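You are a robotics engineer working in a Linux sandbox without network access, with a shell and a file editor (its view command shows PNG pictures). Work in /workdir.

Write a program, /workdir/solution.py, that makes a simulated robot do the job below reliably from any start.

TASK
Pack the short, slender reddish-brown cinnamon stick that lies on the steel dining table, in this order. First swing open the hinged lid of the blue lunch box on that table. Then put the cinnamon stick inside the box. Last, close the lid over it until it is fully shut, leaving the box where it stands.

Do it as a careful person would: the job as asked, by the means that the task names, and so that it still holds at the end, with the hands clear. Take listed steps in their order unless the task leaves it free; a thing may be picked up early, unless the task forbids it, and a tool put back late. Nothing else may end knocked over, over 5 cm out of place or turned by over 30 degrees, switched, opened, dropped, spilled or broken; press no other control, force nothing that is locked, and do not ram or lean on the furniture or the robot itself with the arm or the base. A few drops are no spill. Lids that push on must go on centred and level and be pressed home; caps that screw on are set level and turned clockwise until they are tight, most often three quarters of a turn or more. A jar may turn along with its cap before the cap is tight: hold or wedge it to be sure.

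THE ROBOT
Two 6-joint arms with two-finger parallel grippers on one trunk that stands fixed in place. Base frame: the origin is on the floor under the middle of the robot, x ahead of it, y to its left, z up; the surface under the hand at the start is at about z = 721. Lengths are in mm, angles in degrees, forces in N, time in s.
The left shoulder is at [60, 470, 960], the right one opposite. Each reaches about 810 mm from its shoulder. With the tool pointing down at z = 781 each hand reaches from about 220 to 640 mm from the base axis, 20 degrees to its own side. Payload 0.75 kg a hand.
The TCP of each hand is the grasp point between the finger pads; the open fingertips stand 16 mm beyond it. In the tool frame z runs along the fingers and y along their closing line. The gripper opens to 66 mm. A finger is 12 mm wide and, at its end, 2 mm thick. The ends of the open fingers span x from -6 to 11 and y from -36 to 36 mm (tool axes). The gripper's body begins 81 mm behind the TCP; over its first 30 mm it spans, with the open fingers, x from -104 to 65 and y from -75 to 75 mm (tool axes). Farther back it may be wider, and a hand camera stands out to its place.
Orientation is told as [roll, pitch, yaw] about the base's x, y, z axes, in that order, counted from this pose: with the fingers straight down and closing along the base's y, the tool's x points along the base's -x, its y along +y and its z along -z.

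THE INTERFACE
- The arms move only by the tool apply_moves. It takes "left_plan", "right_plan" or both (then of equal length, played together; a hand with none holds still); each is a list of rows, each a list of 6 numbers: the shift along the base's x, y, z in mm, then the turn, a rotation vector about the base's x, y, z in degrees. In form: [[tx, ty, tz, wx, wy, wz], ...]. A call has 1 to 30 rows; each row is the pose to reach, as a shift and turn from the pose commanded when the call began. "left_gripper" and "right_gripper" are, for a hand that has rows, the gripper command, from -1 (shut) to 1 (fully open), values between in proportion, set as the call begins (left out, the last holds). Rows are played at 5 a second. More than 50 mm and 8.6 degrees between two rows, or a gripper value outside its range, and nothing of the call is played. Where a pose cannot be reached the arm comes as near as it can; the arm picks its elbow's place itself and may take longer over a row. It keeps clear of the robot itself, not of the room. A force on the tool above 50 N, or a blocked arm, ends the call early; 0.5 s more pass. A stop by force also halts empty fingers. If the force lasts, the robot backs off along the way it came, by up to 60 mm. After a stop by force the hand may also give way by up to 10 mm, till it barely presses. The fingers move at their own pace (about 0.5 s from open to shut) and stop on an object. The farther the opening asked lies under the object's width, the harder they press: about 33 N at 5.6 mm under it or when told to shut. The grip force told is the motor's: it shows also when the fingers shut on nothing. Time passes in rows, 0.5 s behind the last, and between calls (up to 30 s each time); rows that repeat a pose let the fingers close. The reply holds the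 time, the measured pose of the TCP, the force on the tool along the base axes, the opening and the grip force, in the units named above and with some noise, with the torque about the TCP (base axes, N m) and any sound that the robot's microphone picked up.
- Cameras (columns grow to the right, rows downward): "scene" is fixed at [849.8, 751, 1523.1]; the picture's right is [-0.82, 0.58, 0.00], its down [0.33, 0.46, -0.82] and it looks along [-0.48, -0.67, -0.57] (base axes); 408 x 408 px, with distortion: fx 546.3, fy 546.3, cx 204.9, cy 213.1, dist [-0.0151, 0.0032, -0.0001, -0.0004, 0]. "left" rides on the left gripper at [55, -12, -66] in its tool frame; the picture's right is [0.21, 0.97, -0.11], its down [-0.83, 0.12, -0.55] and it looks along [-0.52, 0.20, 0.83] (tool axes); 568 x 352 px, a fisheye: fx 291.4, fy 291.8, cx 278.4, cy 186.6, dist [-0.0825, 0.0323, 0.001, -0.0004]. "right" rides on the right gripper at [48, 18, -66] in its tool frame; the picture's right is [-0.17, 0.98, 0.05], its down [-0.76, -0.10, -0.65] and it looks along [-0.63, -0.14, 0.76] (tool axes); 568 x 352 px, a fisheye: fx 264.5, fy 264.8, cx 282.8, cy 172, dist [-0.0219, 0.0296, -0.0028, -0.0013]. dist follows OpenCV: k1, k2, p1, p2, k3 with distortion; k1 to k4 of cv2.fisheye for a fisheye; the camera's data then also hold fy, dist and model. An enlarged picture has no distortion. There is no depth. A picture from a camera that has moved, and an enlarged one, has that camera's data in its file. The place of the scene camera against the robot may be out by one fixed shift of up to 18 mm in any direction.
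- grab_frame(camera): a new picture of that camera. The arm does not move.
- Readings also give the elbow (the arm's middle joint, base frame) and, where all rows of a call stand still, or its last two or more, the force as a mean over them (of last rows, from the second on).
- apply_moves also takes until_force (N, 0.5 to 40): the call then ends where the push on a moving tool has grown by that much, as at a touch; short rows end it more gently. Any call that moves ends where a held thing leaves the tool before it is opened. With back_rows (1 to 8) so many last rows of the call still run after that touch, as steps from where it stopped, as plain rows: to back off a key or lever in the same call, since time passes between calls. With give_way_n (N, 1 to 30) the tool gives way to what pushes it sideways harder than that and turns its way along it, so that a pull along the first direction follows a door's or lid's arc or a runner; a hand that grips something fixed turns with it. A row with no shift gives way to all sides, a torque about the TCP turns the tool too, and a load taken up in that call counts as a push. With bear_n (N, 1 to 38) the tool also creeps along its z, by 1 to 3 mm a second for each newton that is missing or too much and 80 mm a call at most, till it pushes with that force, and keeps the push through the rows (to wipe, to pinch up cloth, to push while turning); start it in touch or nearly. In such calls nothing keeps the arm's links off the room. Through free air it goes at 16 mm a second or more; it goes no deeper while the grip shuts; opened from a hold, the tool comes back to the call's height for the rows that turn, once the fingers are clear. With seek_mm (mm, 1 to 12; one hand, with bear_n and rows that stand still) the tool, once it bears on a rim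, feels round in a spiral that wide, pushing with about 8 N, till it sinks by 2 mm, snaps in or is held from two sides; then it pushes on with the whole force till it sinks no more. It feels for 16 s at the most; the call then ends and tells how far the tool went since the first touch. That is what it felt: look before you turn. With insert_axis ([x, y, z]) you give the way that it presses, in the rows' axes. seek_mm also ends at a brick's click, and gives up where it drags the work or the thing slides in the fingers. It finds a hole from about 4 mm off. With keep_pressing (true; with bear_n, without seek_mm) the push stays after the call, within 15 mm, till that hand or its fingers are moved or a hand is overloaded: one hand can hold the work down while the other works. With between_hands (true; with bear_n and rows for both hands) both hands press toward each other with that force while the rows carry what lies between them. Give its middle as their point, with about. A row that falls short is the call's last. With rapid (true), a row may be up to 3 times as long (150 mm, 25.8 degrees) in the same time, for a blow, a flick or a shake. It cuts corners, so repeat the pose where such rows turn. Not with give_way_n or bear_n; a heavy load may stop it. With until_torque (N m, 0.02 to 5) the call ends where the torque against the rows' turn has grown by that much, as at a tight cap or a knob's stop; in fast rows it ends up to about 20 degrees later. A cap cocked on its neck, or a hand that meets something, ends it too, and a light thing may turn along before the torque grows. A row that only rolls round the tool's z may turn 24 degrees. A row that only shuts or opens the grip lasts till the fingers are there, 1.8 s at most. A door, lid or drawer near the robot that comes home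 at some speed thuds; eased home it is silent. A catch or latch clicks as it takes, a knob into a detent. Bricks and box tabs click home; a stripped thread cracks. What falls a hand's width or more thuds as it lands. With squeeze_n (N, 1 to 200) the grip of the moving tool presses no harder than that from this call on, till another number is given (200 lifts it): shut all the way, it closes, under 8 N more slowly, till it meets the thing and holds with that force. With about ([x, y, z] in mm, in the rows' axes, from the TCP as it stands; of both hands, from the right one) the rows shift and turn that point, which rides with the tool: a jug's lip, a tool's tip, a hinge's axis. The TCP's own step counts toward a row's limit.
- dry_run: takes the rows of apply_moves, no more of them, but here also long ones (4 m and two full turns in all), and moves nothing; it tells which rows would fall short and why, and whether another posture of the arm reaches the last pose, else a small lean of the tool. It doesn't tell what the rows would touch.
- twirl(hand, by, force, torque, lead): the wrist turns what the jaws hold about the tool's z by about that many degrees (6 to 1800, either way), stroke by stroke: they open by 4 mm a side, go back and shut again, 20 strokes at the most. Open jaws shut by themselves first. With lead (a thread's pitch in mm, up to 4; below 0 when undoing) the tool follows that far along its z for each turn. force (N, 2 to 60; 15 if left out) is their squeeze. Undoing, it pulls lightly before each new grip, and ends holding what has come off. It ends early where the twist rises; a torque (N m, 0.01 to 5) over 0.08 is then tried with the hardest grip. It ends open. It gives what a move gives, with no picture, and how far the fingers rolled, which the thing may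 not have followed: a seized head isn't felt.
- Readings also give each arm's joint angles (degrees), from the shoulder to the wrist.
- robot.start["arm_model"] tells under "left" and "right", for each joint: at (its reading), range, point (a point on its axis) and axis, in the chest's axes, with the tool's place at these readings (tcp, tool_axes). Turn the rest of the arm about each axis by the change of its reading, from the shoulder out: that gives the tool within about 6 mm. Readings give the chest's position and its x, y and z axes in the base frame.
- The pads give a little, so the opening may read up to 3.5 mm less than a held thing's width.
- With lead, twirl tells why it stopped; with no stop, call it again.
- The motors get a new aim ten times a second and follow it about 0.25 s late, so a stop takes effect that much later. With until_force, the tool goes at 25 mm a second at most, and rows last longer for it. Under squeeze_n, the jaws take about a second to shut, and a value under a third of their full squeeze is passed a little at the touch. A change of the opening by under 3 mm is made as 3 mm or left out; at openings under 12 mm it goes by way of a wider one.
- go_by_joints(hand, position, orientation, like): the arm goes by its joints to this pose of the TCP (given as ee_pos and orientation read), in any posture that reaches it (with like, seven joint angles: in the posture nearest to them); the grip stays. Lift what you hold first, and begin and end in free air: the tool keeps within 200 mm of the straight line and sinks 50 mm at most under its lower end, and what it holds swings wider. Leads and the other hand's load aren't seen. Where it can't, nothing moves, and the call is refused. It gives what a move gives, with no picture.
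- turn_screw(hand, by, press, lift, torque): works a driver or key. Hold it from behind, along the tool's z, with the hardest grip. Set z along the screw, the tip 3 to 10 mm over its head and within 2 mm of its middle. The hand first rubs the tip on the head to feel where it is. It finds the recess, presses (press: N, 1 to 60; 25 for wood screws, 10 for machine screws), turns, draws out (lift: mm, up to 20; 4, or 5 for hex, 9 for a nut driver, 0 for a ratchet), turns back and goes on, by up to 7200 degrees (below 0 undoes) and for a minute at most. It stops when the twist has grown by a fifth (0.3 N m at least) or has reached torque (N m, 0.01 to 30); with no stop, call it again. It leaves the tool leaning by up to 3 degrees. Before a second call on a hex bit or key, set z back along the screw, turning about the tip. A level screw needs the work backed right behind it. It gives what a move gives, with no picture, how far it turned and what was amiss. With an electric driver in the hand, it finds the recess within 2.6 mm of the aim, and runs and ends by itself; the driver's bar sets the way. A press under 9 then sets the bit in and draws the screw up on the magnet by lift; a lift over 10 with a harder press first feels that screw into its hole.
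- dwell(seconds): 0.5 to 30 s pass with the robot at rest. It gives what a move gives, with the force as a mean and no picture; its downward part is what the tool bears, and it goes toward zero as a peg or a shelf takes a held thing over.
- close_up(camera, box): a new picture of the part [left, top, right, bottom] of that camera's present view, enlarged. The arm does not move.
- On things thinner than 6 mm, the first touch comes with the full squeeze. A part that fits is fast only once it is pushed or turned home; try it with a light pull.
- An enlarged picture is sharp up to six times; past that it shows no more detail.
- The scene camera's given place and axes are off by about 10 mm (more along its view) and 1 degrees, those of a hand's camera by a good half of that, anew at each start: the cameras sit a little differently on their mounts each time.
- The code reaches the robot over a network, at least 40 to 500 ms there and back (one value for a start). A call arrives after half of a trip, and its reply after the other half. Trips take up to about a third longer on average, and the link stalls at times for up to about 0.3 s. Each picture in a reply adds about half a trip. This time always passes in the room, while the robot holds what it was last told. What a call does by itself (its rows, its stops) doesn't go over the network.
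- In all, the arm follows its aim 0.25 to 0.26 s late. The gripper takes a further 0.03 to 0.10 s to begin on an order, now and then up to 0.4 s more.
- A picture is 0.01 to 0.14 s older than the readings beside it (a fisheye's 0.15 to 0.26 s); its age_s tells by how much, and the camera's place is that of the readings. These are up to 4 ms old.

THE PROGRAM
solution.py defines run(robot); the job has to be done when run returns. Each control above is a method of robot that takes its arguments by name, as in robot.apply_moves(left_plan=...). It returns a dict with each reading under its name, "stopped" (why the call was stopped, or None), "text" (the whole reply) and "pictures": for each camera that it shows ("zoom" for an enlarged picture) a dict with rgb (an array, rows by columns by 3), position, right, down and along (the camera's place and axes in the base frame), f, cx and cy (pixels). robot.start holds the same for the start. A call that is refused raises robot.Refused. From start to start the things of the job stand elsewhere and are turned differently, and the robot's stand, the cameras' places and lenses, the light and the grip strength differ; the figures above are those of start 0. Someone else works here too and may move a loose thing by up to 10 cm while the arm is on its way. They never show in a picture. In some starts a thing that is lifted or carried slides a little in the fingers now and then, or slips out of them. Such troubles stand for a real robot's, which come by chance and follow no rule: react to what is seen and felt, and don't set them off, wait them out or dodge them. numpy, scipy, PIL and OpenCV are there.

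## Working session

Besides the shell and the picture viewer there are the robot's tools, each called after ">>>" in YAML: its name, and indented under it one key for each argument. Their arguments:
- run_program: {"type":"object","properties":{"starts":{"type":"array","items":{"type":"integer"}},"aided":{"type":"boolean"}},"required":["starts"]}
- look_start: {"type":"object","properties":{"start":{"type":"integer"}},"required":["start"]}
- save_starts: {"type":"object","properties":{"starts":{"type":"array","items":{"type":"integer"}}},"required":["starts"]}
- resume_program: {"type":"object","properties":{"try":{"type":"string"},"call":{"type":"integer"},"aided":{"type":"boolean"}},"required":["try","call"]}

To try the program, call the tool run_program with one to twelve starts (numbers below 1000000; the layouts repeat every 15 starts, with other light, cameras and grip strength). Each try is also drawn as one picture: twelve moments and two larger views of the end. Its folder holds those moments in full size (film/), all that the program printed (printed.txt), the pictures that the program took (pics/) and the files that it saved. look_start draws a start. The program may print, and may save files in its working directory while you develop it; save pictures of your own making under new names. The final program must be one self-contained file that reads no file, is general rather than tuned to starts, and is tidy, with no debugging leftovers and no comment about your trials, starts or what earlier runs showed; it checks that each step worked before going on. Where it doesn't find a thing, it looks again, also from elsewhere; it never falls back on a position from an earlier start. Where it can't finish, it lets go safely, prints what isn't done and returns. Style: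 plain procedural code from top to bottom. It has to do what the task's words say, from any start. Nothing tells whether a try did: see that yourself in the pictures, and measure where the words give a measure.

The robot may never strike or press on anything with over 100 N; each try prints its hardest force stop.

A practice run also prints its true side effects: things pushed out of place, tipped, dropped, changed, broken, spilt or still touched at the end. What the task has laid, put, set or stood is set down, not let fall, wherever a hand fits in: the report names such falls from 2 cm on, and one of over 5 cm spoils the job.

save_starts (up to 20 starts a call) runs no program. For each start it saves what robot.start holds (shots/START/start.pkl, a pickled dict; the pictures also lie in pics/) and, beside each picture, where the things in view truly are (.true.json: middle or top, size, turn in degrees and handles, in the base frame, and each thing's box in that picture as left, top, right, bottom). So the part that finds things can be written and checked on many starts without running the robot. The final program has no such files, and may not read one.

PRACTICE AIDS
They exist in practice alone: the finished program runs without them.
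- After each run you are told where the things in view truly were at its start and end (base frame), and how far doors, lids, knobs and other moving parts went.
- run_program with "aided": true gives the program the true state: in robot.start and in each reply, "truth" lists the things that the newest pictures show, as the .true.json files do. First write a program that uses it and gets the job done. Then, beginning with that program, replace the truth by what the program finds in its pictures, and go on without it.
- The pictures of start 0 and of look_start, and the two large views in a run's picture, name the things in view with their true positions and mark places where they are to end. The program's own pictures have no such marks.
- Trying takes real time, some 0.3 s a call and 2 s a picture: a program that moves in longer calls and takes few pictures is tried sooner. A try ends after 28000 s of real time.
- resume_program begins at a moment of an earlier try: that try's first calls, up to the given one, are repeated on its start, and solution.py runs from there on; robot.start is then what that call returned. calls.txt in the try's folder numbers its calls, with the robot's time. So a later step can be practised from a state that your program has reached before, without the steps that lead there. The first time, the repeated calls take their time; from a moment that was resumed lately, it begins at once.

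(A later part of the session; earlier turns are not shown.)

```bash
cd /workdir && ls && wc -l src/*.py && cat build.sh && cat src/a_head.py
```

```text
B.npy
G.npy
O.pkl
afit.py
bfit.py
build.sh
data.py
dev.py
e1.py
e10.py
e11.py
e12.py
e13.py
e14.py
e15.py
e16.py
e17.py
e18.py
e19.py
e2.py
e20.py
e21.py
e22.py
e23.py
e3.py
e4.py
e5.py
e6.py
e7.py
e8.py
e9.py
e_task_rearwall.py
fd.pkl
ffit.py
ffit2.py
ims.pkl
kfit.py
kin.py
lay.pkl
lay.py
lib0.py
lib1.py
lib2.py
mont.py
pics
runs
sh.sh
shots
solution.py
src
start0
stick.pkl
t1.py
t2.py
t_all.py
t_d.py
t_g.py
t_h.py
t_lid.py
t_log.py
t_n.py
t_plan.py
t_plan2.py
t_see.py
t_see2.py
t_st.py
t_st2.py
t_st3.py
t_st4.py
t_v.py
vis.py
x1.py
x2.py
x3.py
x4.py
x5.py
  189 src/a_head.py
  207 src/b_move.py
  307 src/c_see.py
   57 src/d_stick.py
  552 src/e_task.py
 1312 total
#!/bin/bash
# usage: build.sh [experiment.py] | build.sh final
cd /workdir
if [ "$1" = final ]; then cat src/*.py | grep -v '#D$' > solution.py; else cat src/*.py $1 dev.py > solution.py; fi
python3 -c "exec(open('solution.py').read())"
"""Open the lunch box, lay the cinnamon stick in it and press the lid shut.

The box is light and its catch is stiff. So one hand backs the box up from behind while the
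other sets one fingertip on the body's rim, the other under the lid's lip, and twists. It props
the lid up, and the first hand swings it with its open fingers as a fork.
Lengths are in mm, angles in degrees, forces in N.
"""
from contextlib import suppress
from functools import lru_cache
from itertools import compress, groupby, product
from types import SimpleNamespace

import cv2
import numpy as np
from scipy.optimize import least_squares
from scipy.spatial import ConvexHull
from scipy.spatial.distance import cdist
from scipy.spatial.transform import Rotation

X, Y, Z = np.eye(3)
SIDE = {"left": 1, "right": -1}
OTHER = {"left": "right", "right": "left"}
S = SimpleNamespace()  # the robot, its last readings, the arms' aims and what is known of the room


class Setback(Exception):
    """A step did not work."""


# ---------------------------------------------------------------- geometry

def unit(v):
    return v / (np.linalg.norm(v, axis=-1, keepdims=True) + 1e-12)


def rot(axis, degrees=1.0):
    return cv2.Rodrigues(np.radians(degrees) * np.asarray(axis, float))[0]


def turn_between(first, second):
    return Rotation.from_matrix(second @ first.T).as_rotvec(degrees=True)


def heading(v):
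    return np.degrees(np.arctan2(v[1], v[0]))


def pointing(azimuth, dip, roll=0.0):
    """Tool axes for fingers that point along an azimuth and dip below level."""
    return rot(Z, azimuth) @ rot(Y, 90 + dip) @ rot(Z, roll)


def raised(place, height, back=0.0):
    """A pose lifted, and drawn back along the fingers."""
    return place[0] + Z * height - place[1] @ Z * back, place[1]


def corners(xs, ys, zs):
    return np.array(list(product(xs, ys, zs)), float)


def ring(half_length, half_width, radius, z):
    t = np.linspace(0, np.pi / 2, 7)
    arc = np.c_[half_length + radius * (np.cos(t) - 1), half_width + radius * (np.sin(t) - 1), 0 * t + z]
    return np.concatenate([arc * [a, b, 1] for a in (1, -1) for b in (1, -1)])


def bar(xs, y, z, radius):
    return np.array([[x, y + radius * np.cos(t), z + radius * np.sin(t)]
                     for x in xs for t in np.arange(10) * np.pi / 5])


def finger(side, opening):
    """Corners of one finger in the tool frame; the first four are its tip."""
    shape = np.array([[-1.25, -1.5, 16], [8.05, -1.5, 16], [-1.25, .95, 16], [8.05, .95, 16],
                      [-11.8, 1.25, -14], [18, 1.25, -14], [-8, 13.9, -14], [13.95, 13.9, -14],
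                      [-26, 5, -55], [30, 5, -50], [-20, 28, -45], [23, 28, -42],
                      [-26, 5, -80], [26, 5, -80], [26, 28, -80], [-26, 28, -80]])
    return (shape + Y * opening / 2) * [1, side, 1]


# The lunch box's proportions as convex parts, for a length of 200. Its front faces -y.
BODY = np.r_[ring(90.2, 58, 18.7, 0), ring(94.5, 60.3, 23, 3.2), ring(100, 65.8, 25.1, 40.1),
             ring(100, 65.8, 25.1, 42.5)]
LID = np.r_[ring(100, 65.8, 25.1, 41), ring(100, 65.8, 25.1, 43.9), ring(97.2, 63, 22.3, 64.3),
            ring(94.1, 59.9, 19.2, 67.4), ring(74.5, 40.3, 8, 68.5)]
LIP = np.r_[bar((-31.7, 31.7), -67.4, 47.4, 4.1), bar((-31.7, 31.7), -64, 47.4, 4.1)]
FLAP = np.r_[corners((-22.8, 22.8), (-63.2, -65.7), [22]), corners((-22.8, 22.8), (-65.8, -68.3), [41])]
KNUCKLE = bar((37.3, 74.2), 66.7, 40.3, 3.8)
HINGE = np.array([0, 67.5, 42.6])
BODY_FACES, LID_FACES = (np.unique(ConvexHull(p).equations.round(3), axis=0) for p in (BODY, LID))
AJAR, LID_OPEN = 1.3, 105.0

# One estimate holds the box (x, y, table height, yaw, scale, lid angle), the scene camera's
# error, and each arm's joint errors: a lasting part, and one that changes with the posture.
BOX, SCENE = np.arange(6), np.arange(6, 12)
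LASTING = {"left": np.arange(12, 18), "right": np.arange(18, 24)}
PASSING = {"left": np.arange(24, 30), "right": np.arange(30, 36)}
BOX_SPREAD = [40, 40, 8, 10, .08, .5]
SCENE_SPREAD = [9, 9, 9, .7, .7, .7]
LASTING_SPREAD = [1.2, 1.2, 1.5, 3, 2, 3]
PASSING_SPREAD = [.15, .2, .25, .5, .5, .5]


def swung(points, lid):
    return (points - HINGE) @ rot(X, -lid).T + HINGE


def from_box(points, box):
    return box[4] * np.asarray(points, float) @ rot(Z, box[3]).T + box[:3]


def box_parts(box):
    parts = BODY, swung(LID, box[5]), swung(LIP, box[5]), KNUCKLE, KNUCKLE * [-1, 1, 1]
    return [from_box(part, box) for part in parts]


def box_gap(points, box):
    """How far points of the base frame lie from the box's hollow body and from its lid."""
    local = (points - box[:3]) @ rot(Z, box[3]) / box[4]
    body = local @ BODY_FACES[:, :3].T + BODY_FACES[:, 3]
    body = np.maximum(body.max(1), -3 - body[:, BODY_FACES[:, 2] < .9].max(1))
    lid = (swung(local, -box[5]) @ LID_FACES[:, :3].T + LID_FACES[:, 3]).max(1)
    return np.minimum(body, lid) * box[4]


# ---------------------------------------------------------------- arms

UPPER_ARM, FOREARM, HAND, BEND = 305.9, 299.8, 199.85, 11.24


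def shoulder(hand):
    return np.array([60, 470 * SIDE[hand], 960.0])


def links(hand, q):
    """Elbow, wrist and tool axes for six joint angles."""
    side = SIDE[hand]
    waist = rot(Z, -side * q[0])
    elbow = shoulder(hand) + waist @ rot(Y, q[1] + BEND) @ Z * UPPER_ARM
    fore = waist @ rot(Y, q[1] + q[2])
    axes = fore @ rot(Z, -side * q[3]) @ rot(Y, q[4]) @ rot(Z, -side * q[5])
    return elbow, elbow + fore @ Z * FOREARM, axes


def forward(hand, q):
    _, wrist, axes = links(hand, q)
    return wrist + axes @ Z * HAND, axes


def inverse(hand, position, axes, bend=1):
    """Joint angles for a pose, with the wrist bent one way (1) or the other (-1). None where it is too far."""
    side = SIDE[hand]
    wrist = position - axes @ Z * HAND - shoulder(hand)
    far = np.linalg.norm(wrist)
    if not 100 < far < UPPER_ARM + FOREARM:
        return None
    lift = np.arccos((UPPER_ARM ** 2 + far ** 2 - FOREARM ** 2) / (2 * UPPER_ARM * far))
    fold = np.arccos((UPPER_ARM ** 2 + FOREARM ** 2 - far ** 2) / (2 * UPPER_ARM * FOREARM))
    q1 = np.degrees(np.arccos(wrist[2] / far) - lift) - BEND
    q2 = 180 - np.degrees(fold) + BEND
    m = (rot(Z, heading(wrist)) @ rot(Y, q1 + q2)).T @ axes
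    return np.array([-side * heading(wrist), q1, q2, -side * heading(bend * m[:, 2]),
                     bend * np.degrees(np.arccos(np.clip(m[2, 2], -1, 1))), -side * heading(bend * m[2] * [-1, 1, 1])])


def read_pose(hand):
    turn = Rotation.from_euler("xyz", S.last[hand + "_orientation"], degrees=True).as_matrix()
    return np.array(S.last[hand + "_ee_pos"], float), turn @ np.diag([-1.0, 1, -1])


def read_joints(hand):
    told = np.delete(S.last[hand + "_joint angles"], 2)
    finer = inverse(hand, *read_pose(hand), np.sign(told[4]))
    return finer if finer is not None and np.abs(finer - told).max() < 2 else told


def joint_error(hand):
    return S.known[LASTING[hand]] + S.known[PASSING[hand]]


def joints(hand):
    return read_joints(hand) + joint_error(hand)


def pose(hand):
    return forward(hand, joints(hand))
```

```bash
cd /workdir && cat src/b_move.py
```

```text
# ---------------------------------------------------------------- planning

LOWEST, HIGHEST = np.array([-170, -95, 22, -168, -100, -170]), np.array([170, 68, 165, 168, 122, 170])
PALM = np.r_[corners((-30, 30), (-75, -38, 0, 38, 75), (-81, -111)), corners((-104, -65), (-25, 25), (-81, -120)),
             corners((40, 65), (-28, 28), (-50, -80))]


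def arm_balls(hand, q, opening):
    """Middles and radii of balls that cover an arm. The first 16 are the fingers' ends."""
    elbow, wrist, axes = links(hand, q)
    fingers = np.stack([finger(1, opening), finger(-1, opening)], 1).reshape(-1, 3)
    tool = np.r_[fingers, PALM, [[0, 0, -135], [0, 0, -165]]]
    along = np.linspace(0, 1, 8)[:, None]
    middles = np.r_[(tool + Z * HAND) @ axes.T + wrist, wrist + (elbow - wrist) * along]
    return middles, np.r_[np.zeros(len(tool) - 2), np.full(10, 38)]


def gap_between(first, second):
    return (cdist(first[0], second[0]) - first[1][:, None] - second[1]).min() - 25


def clearance(hand, q, opening, box, beside=None, working=False):
    """The least gap from an arm to the box, the table, low things on it, the trunk and the balls beside it.

    The fingers' ends of a working hand do not count."""
    balls = arm_balls(hand, q, opening)
    middles, radii = (part[16 * working:] for part in balls)
    aside = np.linalg.norm(middles[:, :2] - box[:2], axis=1) - 220
    gaps = [box_gap(middles, box), middles[:, 2] - box[2], np.maximum(middles[:, 0] - 180, middles[:, 2] - 835)]
    if S.stick is not None:
        aside = np.minimum(aside, np.linalg.norm(middles[:, :2] - S.stick.mean(0)[:2], axis=1) - 90)
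        gaps.append(cdist(middles, np.linspace(*S.stick, 5)).min(1) - 12)
    gaps.append(np.maximum(middles[:, 2] - box[2] - 56, -aside))
    gap = (np.min(gaps, 0) - radii).min()
    return gap if beside is None else min(gap, gap_between(balls, beside))


def leeway(hand, q):
    """By how many degrees the joints stay within their ranges, and the wrist away from straight."""
    told = q - joint_error(hand)
    return min((told - LOWEST).min(), (HIGHEST - told).min(), abs(told[4]) - 10)


def tightness(hand, path):
    return max(0, 15 - min(leeway(hand, q) for q in path))


def solve(hand, poses, bend, margin=0.0):
    """Joint angles along a run of poses, or None where the arm cannot follow it."""
    path = []
    for position, axes in poses:
        q = inverse(hand, position, axes, bend)
        if q is None or leeway(hand, q) < margin or path and np.abs(q - path[-1]).max() > 70:
            return None
        path.append(q)
    return path


def workable(hand, poses, opening, box, beside=None, room=0.0):
    """Joint angles for a run of working poses and their least leeway, with the better bend; or None."""
    paths = [path for path in (solve(hand, poses, bend) for bend in (1, -1)) if path]
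    if paths and all(clearance(hand, q, opening, box, beside, True) > room for q in paths[0]):
        return max(((path, min(leeway(hand, q) for q in path)) for path in paths), key=lambda found: found[1])
    return None


def balls_now(hand):
    return arm_balls(hand, joints(hand), S.last[hand + "_opening"])


def stepped(hand, stations, step=28):
    """Joint angles through the stations, close enough together to be rows."""
    path = []
    for a, b in zip(stations, stations[1:]):
        poses = [forward(hand, q) for q in np.linspace(a, b, 7)]
        count = 6 * max(max(np.linalg.norm(p - o) / step, np.linalg.norm(turn_between(r, s)) / 5)
                        for (p, r), (o, s) in zip(poses, poses[1:]))
        path += list(np.linspace(a, b, int(max(count, np.abs(b - a).max() / 7)) + 2)[1:])
    return path


def route(hand, goal, opening):
    """A free way by the joints: straight if that is clear, else over two raised stations."""
    start, beside, dice = joints(hand), balls_now(OTHER[hand]), np.random.default_rng(0)
    ends = [(q, clearance(hand, q, opening, S.known[BOX], beside)) for q in (start, goal)]

    def free(q):
        need = min(25, *(gap - 2 + .5 * np.abs(q - end).max() for end, gap in ends))
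        return clearance(hand, q, opening, S.known[BOX], beside) > need

    for attempt in range(1500):
        detours = [q - np.eye(6)[1] * dice.uniform(0, 15 + attempt / 30) + dice.normal(0, 1 + attempt / 50, 6)
                   for q in (start, goal) if attempt]
        if all(leeway(hand, q) > 0 and free(q) for q in detours):
            path = stepped(hand, [start, *detours, goal])
            if all(map(free, path)):
                return path
    raise Setback("no free way for the %s arm" % hand)


# ---------------------------------------------------------------- moving

PLAY = np.array([.18, 1, .42, .3, .25, .1])  # how far each joint trails its aim
STIFFNESS = np.array([2.6, 4, 4, 1.3, 1.5, .3])  # N m for each degree
TIP = np.array([3.4, 0, 16])


def strain(hand, q, force, at=TIP):
    """How far the joints must be aimed past q for a point of the tool to push with a force."""
    points = [position + axes @ at for position, axes in (forward(hand, q + d) for d in np.eye(7, 6) * .01)]
    return (points[:6] - points[6]) @ force / np.radians(10) / STIFFNESS


def come_to_rest(hand, lead):
    """Take the joints as they stand for the aim that has been reached. This also takes up the arm's sag."""
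    S.aim[hand], S.lead[hand], S.sent[hand] = read_joints(hand), lead, read_joints(hand) + lead


def take_reply(reply):
    S.last = reply
    if reply["stopped"]:
        for hand in SIDE:
            come_to_rest(hand, np.zeros(6))
        raise Setback(reply["stopped"])


def play(paths, strains=None, opening=None, **options):
    """Play joint paths, one for each hand named."""
    for first in range(0, max(map(len, paths.values())), 30):
        before = {hand: read_joints(hand) for hand in paths}
        for hand, path in paths.items():
            origin, axes = forward(hand, S.sent[hand])
            rows = options[hand + "_plan"] = []
            for k, q in list(enumerate(path - joint_error(hand)))[first:first + 30]:
                S.lead[hand] = (S.lead[hand] + (10 * (q - S.aim[hand])).clip(-PLAY, PLAY)).clip(-PLAY, PLAY)
                S.aim[hand], S.sent[hand] = q, q + S.lead[hand] + (strains[hand][k] if strains else 0)
                position, turned = forward(hand, S.sent[hand])
                rows.append(np.r_[position - origin, turn_between(axes, turned)].tolist())
            if opening is not None:
                options[hand + "_gripper"] = opening / 33 - 1
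        take_reply(S.robot.apply_moves(**options))
        for hand in () if strains else paths:
            now = read_joints(hand)
            come_to_rest(hand, np.where(np.abs(now - before[hand]) > .15, np.sign(S.lead[hand]) * PLAY,
                                        np.clip(S.sent[hand] - now, -PLAY, PLAY)))


def follow(hand, path, opening=None):
    play({hand: path + path[-1:]}, opening=opening)


def bear_down(hand, path, forces):
    play({hand: path}, {hand: [strain(hand, q, -Z * force) for q, force in zip(path, forces)]})


def grip(hand, opening, squeeze):
    play({hand: [joints(hand)] * 14}, opening=opening, squeeze_n=squeeze)


def travel(hand, goal, opening=None):
    """Go to a posture through free air. Rows cannot steer the wrist through straight; its joints can."""
    error = joint_error(hand)
    path = [joints(hand)] + route(hand, goal, S.last[hand + "_opening"] if opening is None else opening)
    for k, (bent, leg) in enumerate(groupby(path, lambda q: np.sign(int((q - error)[4] / 9)))):
        leg = list(leg)
        if bent and k:
            position, axes = forward(hand, leg[0] - error)
            angles = Rotation.from_matrix(axes * [-1, 1, -1]).as_euler("xyz", degrees=True)
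            take_reply(S.robot.go_by_joints(hand=hand, position=position.tolist(), orientation=angles.tolist(),
                                            like=np.insert(leg[0] - error, 2, 0).tolist()))
            come_to_rest(hand, S.lead[hand])
        if bent:
            follow(hand, leg, opening)


def line(start, end, step):
    turn = turn_between(start[1], end[1])
    count = int(max(np.linalg.norm(end[0] - start[0]) / step, np.linalg.norm(turn) / 4)) + 2
    return [(start[0] + (end[0] - start[0]) * f, rot(turn * f) @ start[1]) for f in np.arange(1, count + 1) / count]


def reach(hand, poses):
    path = solve(hand, poses, np.sign(read_joints(hand)[4]), -6)
    if path is None:
        raise Setback("the %s arm cannot reach that far" % hand)
    return path


def glide(hand, position, axes, step=8, opening=None):
    """Move the tool along a straight line."""
    follow(hand, reach(hand, line(pose(hand), (position, axes), step)), opening)


def settle(hand, position, axes):
    """Glide to a pose in free air, and make up for what the soft joints leave over."""
    for _ in range(3):
        glide(hand, position, axes)
        if np.linalg.norm(pose(hand)[0] - position) < 2 and np.linalg.norm(turn_between(pose(hand)[1], axes)) < 1.5:
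            break


def park(hand):
    goal = inverse(hand, np.array([330, 340 * SIDE[hand], 1060]), pointing(0, 90))
    if np.abs(goal - joints(hand)).max() > 10:
        travel(hand, goal)
```

```bash
cd /workdir && sed -n 1,420p src/e_task.py
```

```text
# ---------------------------------------------------------------- looking round

def gaze(hand, target, azimuth, dip=50, distance=240):
    """A view of a point from a hand's camera, as nearly along the given direction as the arm allows."""
    park(OTHER[hand])
    now, beside, choices = joints(hand), balls_now(OTHER[hand]), []
    for turn, steeper, roll, farther in product(range(-180, 180, 20), (-15, 0, 15), range(0, 360, 45), (0, 80, 200)):
        sight = pointing(azimuth + turn, dip + steeper, roll)
        axes = sight @ rot(Y, 24)
        q = inverse(hand, target - sight @ Z * (distance + farther) - axes @ [52, 0, -66], axes)
        if q is not None and leeway(hand, q) > 5:
            choices.append((abs(turn) + abs(steeper) + farther / 2 + np.abs(q - now).sum() / 20, q))
    for _, q in sorted(choices, key=lambda choice: choice[0]):
        if clearance(hand, q, 66, S.known[BOX], beside) > 35:
            travel(hand, q, 66)
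            return take_view(hand)
    raise Setback("the %s hand finds no place to look from" % hand)


def from_shoulder(hand, point):
    return heading(point - shoulder(hand))


def nearer_hand(point):
    return "left" if point[1] > 0 else "right"


def survey(_):
    """Find the box and which way it faces, and learn how the cameras and arms truly stand."""
    for hand in SIDE:
        park(hand)
    scene = take_view("scene")
    if spot_box(scene, range(0, 180, 10)):
        fit_box(zoom_view(scene, from_box([0, 0, 35], S.known), 170))
    note('scene', box_err()) #D
    middle, views = from_box([0, 0, 35], S.known), []
    for hand in SIDE:
        own = [take_view(hand)]
        across = (S.known[3] - from_shoulder(hand, middle)) % 180 - 90
        for turn, dip in ((across, 35), (across - 80 * np.sign(across), 45), (across / 2, 75)):
            own.append(gaze(hand, middle, from_shoulder(hand, middle) + turn, dip))
        S.seat[hand] = seat_camera(own)
        note('seat', hand, S.seat[hand]) #D
        views += own[1:]
    known, spread = S.known.copy(), S.spread.copy()
    votes = [front_evidence(view) for view in views if fit_box(view) or spot_box(view, S.known[3] + np.arange(-90, 90, 10))]
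    note('votes', np.array(votes)) #D
    facing = unit(S.known[:2]) @ rot(Z, S.known[3])[:2, 1]
    known[BOX] = S.known[BOX]
    known[3] += 180 * (sum(votes) + 2 * facing < 0)
    S.known, S.spread = known, spread
    matched = [view["camera"] for view in views if fit_box(view)]
    note('fit', matched, box_err(), joint_error('left'), joint_error('right')) #D
    if min(map(matched.count, SIDE)) < 2:
        raise Setback("the lunch box was not seen plainly")
    S.home = S.known[BOX]
    find_stick(views)
    return True


def find_stick(views):
    """Place the stick where two views from different sides show one; look round until they do."""
    views, sightings, S.stick = [take_view("scene")] + views, [], None
    places = [np.array([x, y * side, S.known[2]]) for x, y in ((320, 110), (400, 280), (540, 150)) for side in (1, -1)]
    for _ in range(20):
        if not views and places:
            place = places.pop(0)
            views = [gaze(nearer_hand(place), place, S.dice.uniform(-60, 60), 65, 320)]
        if not views:
            break
        view = views.pop(0)
        for ends in sticks_in(view):
            sight = unit(ends.mean(0) - camera_pose(view)[0])
            if any(np.linalg.norm((ends - other).mean(0)) < 40 and sight @ other_sight < .95
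                   and abs(unit(ends[1] - ends[0]) @ unit(other[1] - other[0])) > .95 for other, other_sight in sightings):
                S.stick = ends
                note('stick', stick_err()) #D
                return
            sightings.append((ends, sight))
            places.insert(0, ends.mean(0))
    raise Setback("the cinnamon stick was not found")


def refit_box(view, shift):
    """Bring the estimate up to date from a new view; the box may have shifted by about so much."""
    doubt([0, 1, 3], [shift, shift, shift / 2])
    seen = fit_box(view, 25) or spot_box(view, S.known[3] + np.arange(-60, 61, 10))
    note('check', view['camera'], seen, S.match, box_err(), view['camera'] in SIDE and joint_error(view['camera'])) #D
    return seen


def box_shift(first, second):
    """How far the box's ends lie apart in two of its places."""
    ends = [[-90, 0, 0], [90, 0, 0]]
    return np.linalg.norm((from_box(ends, first) - from_box(ends, second))[:, :2], axis=1).max()


def look_at_lid():
    """Look at the box from its front. Tells by how much its lid is open."""
    first = nearer_hand(from_box([0, -200, 0], S.known))
    for hand, turn, dip, distance in ((first, 0, 35, 260), (first, 35, 45, 340), (OTHER[first], -35, 45, 340)):
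        view = gaze(hand, from_box([0, 0, 45 + S.known[5] / 3], S.known), S.known[3] + 90 + turn, dip, distance)
        lids = [AJAR, 15, 30, 45, 60, 80, LID_OPEN]
        scores = overlap(view, blue_mask(view), [np.r_[S.known[:5], lid] for lid in lids])
        for lid in dict.fromkeys([lids[scores.argmax()], AJAR, LID_OPEN]):
            S.known[5], S.spread[5], S.spread[:, 5] = lid, 0, 0
            doubt([5], [3 if lid in (AJAR, LID_OPEN) else 12])
            if refit_box(view, 8):
                note('LID', S.known[5], true_box()[5]) #D
                return S.known[5]
    raise Setback("the lunch box is out of sight")


def approach(hand, start):
    """Go to the posture that a piece of work starts from, and make sure that the box is still in its place."""
    travel(hand, start, 66)
    before = S.known[BOX]
    if not refit_box(take_view(hand), 1):
        raise Setback("the %s hand does not see the box where it was" % hand)
    if box_shift(before, S.known) > 20:
        S.home += S.known[BOX] - before
        raise Setback("the box has been moved")
    return S.known[BOX]


# ---------------------------------------------------------------- pressing on the lid

def touching(box, spot, axes):
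    """The pose that sets the fingertips on a spot of the box; the spot and the axes are in its frame."""
    axes = rot(Z, box[3]) @ axes
    return from_box(spot, box) - axes @ TIP, axes


def plan_touch(boxes, spot, opening):
    """The best way to keep fingertips on a spot of the lid, wherever of these places the box is."""
    plans = []
    for hand, azimuth, dip, roll in product(SIDE, range(0, 360, 20), (85, 70, 55, 40), (0, 180)):
        axes = pointing(azimuth, dip, roll)
        poses = [touching(box, spot, axes) for box in boxes]
        way = workable(hand, [raised(poses[0], 40, 40), *poses, raised(poses[-1], 40)], opening, boxes[0], None, 10)
        if way:
            plans.append(SimpleNamespace(cost=max(0, 20 - way[1]) - dip / 2 + S.dice.uniform(0, 5),
                                         hand=hand, axes=axes, start=way[0][0]))
    return cheapest(plans, "the lid's top")


def cheapest(plans, goal):
    if not plans:
        raise Setback("no arm reaches " + goal)
    plan = min(plans, key=lambda plan: plan.cost) #D
    note('PLAN', goal, len(plans), {k: np.round(v).tolist() if isinstance(v, (np.ndarray, float)) else v for k, v in vars(plan).items() if k != 'axes'}) #D
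    return min(plans, key=lambda plan: plan.cost)


def slide_box(goal):
    """Slide the shut box a little, with two fingertips resting on its lid."""
    plan = plan_touch([S.known[BOX], goal], [0, 0, 68.5], 66)
    park(OTHER[plan.hand])
    box = approach(plan.hand, plan.start)
    ends = [touching(place, [0, 0, 68.5], plan.axes) for place in (box, box + (goal - box) * [1.2, 1.2, 0, 1.2, 0, 0])]
    settle(plan.hand, *raised(ends[0], 8))
    path = reach(plan.hand, ends[:1] * 3 + line(*ends, 4) + ends[1:] * 4)
    bear_down(plan.hand, path, [6] * (len(path) - 2) + [3, 0])
    glide(plan.hand, *raised(ends[1], 40))


def press_shut():
    """Press on the lid over its catch, harder and harder, until that clicks."""
    plan = plan_touch([S.known[BOX]], [0, -46, 68.5], 0)
    park(OTHER[plan.hand])
    place = touching(approach(plan.hand, plan.start), [0, -46, 68.5], plan.axes)
    glide(plan.hand, *raised(place, 30), opening=0)
    settle(plan.hand, *raised(place, 12))
    still, force = reach(plan.hand, [place]), 0
    while force < 36 and "click" not in S.last["text"]:
        bear_down(plan.hand, still * 2, [force + 2, force + 4])
        force += 4
    note('PRESS', force) #D
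    bear_down(plan.hand, still * 5, np.linspace(force, 0, 5))
    glide(plan.hand, *raised(place, 40))


# ---------------------------------------------------------------- the catch

CLAW, CLAW_OPENING = np.array([-1.25, 0, 16]), 32


def prising(box, end, dip, twist, push):
    """The pose that sets the fingertips' upper corners either side of one end of the lip."""
    inward = rot(Z, box[3]) @ Y
    axes = rot(inward, -end * twist) @ pointing(heading(inward), dip)
    return from_box([end * 33, -66.8, 41.5], box) + inward * push - axes @ CLAW, axes


@lru_cache(None)
def lid_contact(along, skew, dip, roll):
    """Where the tips of shut fingers are when they meet the lid from behind, and the normal there (box frame)."""
    shape = (np.r_[finger(1, 2), finger(-1, 2)] - TIP) @ pointing(skew - 90, dip, roll).T + [along, 0, 51]
    around, up = np.radians(np.mgrid[-70:71:5, 0:80:4].reshape(2, -1))
    normals = np.array([np.sin(around) * np.cos(up), np.cos(around) * np.cos(up), np.sin(up)])
    depths = ((LID @ normals).max(0) - (shape @ normals).min(0)) / normals[1]
    return [along, depths.min(), 51], normals[:, depths.argmin()]


def backing(box, along, skew, dip, roll, gap=0.0):
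    spot, normal = lid_contact(along, skew, dip, roll)
    return touching(box, spot + normal * gap, pointing(skew - 90, dip, roll))


def catch_plans(box):
    """Ways for the two arms to take the box between them."""
    plans = []
    for front, end in product(SIDE, (1, -1)):
        for dip in (45, 50, 40, 55):
            poses = [prising(box, end, dip, *stage) for stage in ((28, -20), (28, 3), (8, 3), (-15, 3))]
            ahead = workable(front, [raised(poses[0], 25, 35), *poses], CLAW_OPENING, box, None, -4)
            if ahead:
                break
        for behind in product((end * 33, end * 55, end * 75), range(-100, 101, 20), (28, 42), range(0, 360, 90)) if ahead else ():
            spot, normal = lid_contact(*behind)
            askew = np.degrees(np.arccos(np.array([Y, normal]) @ unit(spot - np.array([end * 33, -66, 42])))).sum()
            way = askew < 50 and workable(OTHER[front], [raised(backing(box, *behind, 12), 35, 25), backing(box, *behind)], 0, box, None, 8)
            if way:
                cost = askew + abs(behind[1]) / 10 + abs(dip - 46) + max(0, 8 - ahead[1]) + max(0, 8 - way[1])
                plans.append(SimpleNamespace(cost=cost, front=front, rear=OTHER[front], end=end, dip=dip, behind=behind,
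                                             front_start=ahead[0][0], rear_start=way[0][0]))
    return plans


def release_catch(plan, squeeze):
    front, rear, claw = plan.front, plan.rear, (plan.end, plan.dip)
    park(front)
    approach(rear, plan.rear_start)
    box = approach(front, plan.front_start)
    place = backing(box, *plan.behind)
    glide(rear, *raised(backing(box, *plan.behind, 12), 30), opening=0)
    settle(rear, *backing(box, *plan.behind, 6))
    glide(rear, *place, 3)
    glide(front, *prising(box, *claw, 28, -20), opening=CLAW_OPENING)
    settle(front, *prising(box, *claw, 28, -9))
    glide(front, *prising(box, *claw, 28, 3), 3)
    level = unit((place[0] + place[1] @ TIP - from_box([plan.end * 33, -66, 42], box)) * [1, 1, 0])
    held, = reach(rear, [place])

    def bear(twists, forces):
        path = reach(front, [prising(box, *claw, twist, 3) for twist in twists])
        play({front: path, rear: [held] * len(path)},
             {front: [strain(front, q, (level - .1 * Z) * force, CLAW) for q, force in zip(path, forces)],
              rear: [strain(rear, held, (-level - .3 * Z) * force) for force in forces]})

    bear([28] * 4, np.linspace(2, 10, 4))
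    bear(np.linspace(27, 18, 8), np.linspace(10, squeeze, 8))
    for twist in range(15, -16, -3):
        bear([twist + 1.5, twist], [squeeze] * 2)
    bear([twist] * 6, np.linspace(squeeze, 0, 6))
    glide(front, *prising(box, *claw, twist, -20))
    glide(front, *raised(pose(front), 40))
    glide(rear, *raised(backing(box, *plan.behind, 12), 35, 25))


# ---------------------------------------------------------------- swinging the lid

# A swing's stages are the lid's angle and how deep its rim lies in the fork. Spots on the rim are x, y and the
# heading that points inward. Tilts are those of the fingers against the lid, the best first; the fork's gap follows them.
RAISING = SimpleNamespace(
    stages=[(2.6, -20), (2.6, 3), (7, 5), (15, 16), (30, 18), (55, 18), (72, 20), (90, 22)],
    spots=[(0, -66, 90)], shut_tilts=(20, 30, 40, 50), wide_tilts=(-30, -45, -60, -75, -90), gaps=(66, 66, 66))
LOWERING = SimpleNamespace(
    stages=[(105, -20), (105, 32), (80, 32), (55, 24), (30, 18), (14, 16), (7, 5), (5, -20)],
    spots=[(0, -66, 90), (-50, -66, 90), (50, -66, 90), (-92.5, -58.5, 45), (92.5, -58.5, 135), (-100, -25, 0), (100, -25, 180)],
    shut_tilts=(20, 30, 40), wide_tilts=(0, 12, -12, -24, -35), gaps=(32, 44, 66))


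def slant_at(fork, lid):
    return np.add(fork.shut, np.subtract(fork.wide, fork.shut) * max(lid - 5, 0) / 100)


def fork_gap(fork, lid):
    return np.interp(slant_at(fork, lid)[1], (-35, 0, 40), fork.gaps)


def forking(box, fork, lid, depth):
    """The pose that has the lid's rim on the lower finger, so far from its tip, and the other finger above the lid."""
    (x, y, inward), (skew, tilt) = fork.spot, slant_at(fork, lid)
    axes = rot(Z, box[3]) @ rot(X, -lid) @ pointing(inward, tilt, -90 * fork.lower) @ rot(Y, skew)
    return from_box(swung([x, y, 41], lid), box) - axes @ [3.4, fork.lower * fork_gap(fork, lid) / 2, 16 - depth], axes


def swing_plans(box, swing):
    """Ways for a fork to go along with the lid. It may turn on the rim between shut and wide open."""
    lids = np.array([lid for lid, _ in swing.stages[:1] + swing.stages + swing.stages[-1:]])
    plans = []
    for hand, spot, lower, bend in product(SIDE, swing.spots, (1, -1), (1, -1)):
        def best_forks(slants, part):
            forks = []
            for shut, wide in slants:
                fork = SimpleNamespace(hand=hand, spot=spot, lower=lower, shut=shut, wide=wide, gaps=swing.gaps)
                poses = [forking(box, fork, *stage) for stage in swing.stages]
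                path = solve(hand, compress([raised(poses[0], 10, 40), *poses, raised(poses[-1], 10, 40)], part), bend)
                if path and all(clearance(hand, q, 66, np.r_[box[:5], lid], None, True) > 5 for q, lid in zip(path, lids[part])):
                    askew = np.abs([shut[0] / 2, wide[0] / 2, shut[1] - swing.shut_tilts[0], wide[1] - swing.wide_tilts[0]])
                    fork.start, fork.cost = path[0], askew.sum() / 2 + tightness(hand, path) + S.dice.uniform(0, 3)
                    forks.append(fork)
            return sorted(forks, key=lambda fork: fork.cost)[:4]

        shuts, wides = (list(product((0, -20, 20, -40, 40), tilts)) for tilts in (swing.shut_tilts, swing.wide_tilts))
        shuts = [fork.shut for fork in best_forks(product(shuts, wides[:1]), lids < 10)]
        wides = [fork.wide for fork in best_forks(product(shuts[:1], wides), lids > 85)]
        plans += best_forks(product(shuts, wides), lids > 0)
    return plans


def swing_lid(swing):
    fork = cheapest(swing_plans(S.known[BOX], swing), "the lid's rim")
    park(OTHER[fork.hand])
    box = approach(fork.hand, fork.start)
    settle(fork.hand, *forking(box, fork, *swing.stages[0]))
    for k, (first, second) in enumerate(zip(swing.stages, swing.stages[1:])):
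        steps = np.linspace(first, second, int(np.abs(np.subtract(first, second)).max() / 2.5) + 3)[1:]
        follow(fork.hand, reach(fork.hand, [forking(box, fork, *step) for step in steps]), fork_gap(fork, second[0]) if k else 66)
        S.known[5] = second[0]
    glide(fork.hand, *raised(pose(fork.hand), 10, 40))


def roomier_place(box):
    """The nearest other place for the box at which the hands get at its lid."""
    moves = corners(range(-60, 61, 15), range(-90, 91, 15), range(-24, 25, 8))
    for x, y, turn in sorted(moves, key=lambda move: np.linalg.norm(move * [1, 1, 2]))[1:]:
        move = np.array([x, y, 0, turn, 0, 0])
        place = box + move * (1 + 5 / np.linalg.norm([x, y, 2 * turn]))
        if catch_plans(box + move) and catch_plans(place) and swing_plans(place, RAISING) and swing_plans(place, LOWERING):
            return place
    raise Setback("the arms cannot get at both sides of the box")


def open_lid(attempt):
    lid = look_at_lid()
    box = S.known[BOX]
    if lid > 90:
        return True
    if lid > AJAR and swing_plans(box, RAISING) and swing_plans(box, LOWERING):
        swing_lid(RAISING)
    elif lid <= AJAR and catch_plans(box):
        release_catch(cheapest(catch_plans(box), "the catch"), min(12 + 3 * attempt, 21))
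    else:
        slide_box(roomier_place(box))
    return False


def close_lid(_):
    lid = look_at_lid()
    if lid > 60:
        swing_lid(LOWERING)
    elif lid > AJAR:
        press_shut()
    return lid <= AJAR


def straighten_box(_):
    if box_shift(S.home, S.known) < 15:
        return True
    slide_box(S.home)
    look_at_lid()
    return False


# ---------------------------------------------------------------- the stick

FLOOR_SPOTS = corners((0, -25, 25, -50, 50), (0, -12), [4])
PINCH = np.array([3.4, 0, 10])  # where the stick's axis lies between the fingers


def pinching(point, azimuth, lean, sway):
    """The pose that holds a stick lying along an azimuth. The hand leans along the stick and sways round it."""
    axes = rot(rot(Z, azimuth) @ X, sway) @ pointing(azimuth, 90 - lean)
    return point - axes @ PINCH, axes


def sighting(place, distance):
    """A pose drawn back along its camera's line of sight."""
    return place[0] + place[1] @ [.55, 0, -1] * distance, place[1]


def holding(hand):
    return 5 < S.last[hand + "_opening"] < 20


def laying(box, spot, turn, lean, sway):
    return pinching(from_box(spot, box), box[3] + turn, lean, sway)


def plan_laying(hand, box, lean, spots, start):
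    """The best way to lay down, on one of these spots, a stick that was taken with this lean; or None."""
    ways = []
    for spot, turn, slope, sway in product(spots, range(0, 360, 30), (0, -12, 12, -24, 24), (0, -12, 12, -25, 25)):
        lay = spot + Z * (STICK_RADIUS + abs(slope) / 2.5), turn, lean + slope, sway
        place = laying(box, *lay)
        path = solve(hand, [raised(place, 60), place], 1, 2)
        if path:
            cost = np.linalg.norm(spot - spots[0]) / 10 + abs(slope) / 2 + abs(sway) / 3 + np.abs(path[0] - start).max() / 30
            ways.append((cost + tightness(hand, path), lay, path))
    return next((way[:2] for way in sorted(ways, key=lambda way: way[0])
                 if all(clearance(hand, q, 28, box, None, True) > 12 for q in np.linspace(*way[2], 4))), None)


def packing_plans(box, stick, spots):
    """For each hand that can do it, the best way to take the stick up and lay it on one of these spots."""
    plans = []
    for hand in SIDE:
        takes = {}
        for flip, lean, sway in product((0, 180), range(-40, 41, 10), (0, -12, 12, -24, 24, -35, 35)):
            place = pinching(stick.mean(0), heading(stick[1] - stick[0]) + flip, lean, sway)
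            path = solve(hand, [sighting(place, 90), place, raised(place, 65)], 1, 2)
            if path and all(clearance(hand, q, 50, box, None, True) > 6 for q in path):
                cost = abs(lean) / 2 + abs(sway) + tightness(hand, path) + S.dice.uniform(0, 3)
                takes.setdefault(lean, []).append((cost, (flip, lean, sway), path[0]))
        for cost, take, start in sorted(map(min, takes.values())):
            way = plan_laying(hand, box, take[1], spots, start)
            if way:
                plans.append(SimpleNamespace(cost=cost + way[0], hand=hand, take=take, start=start, lay=way[1]))
```

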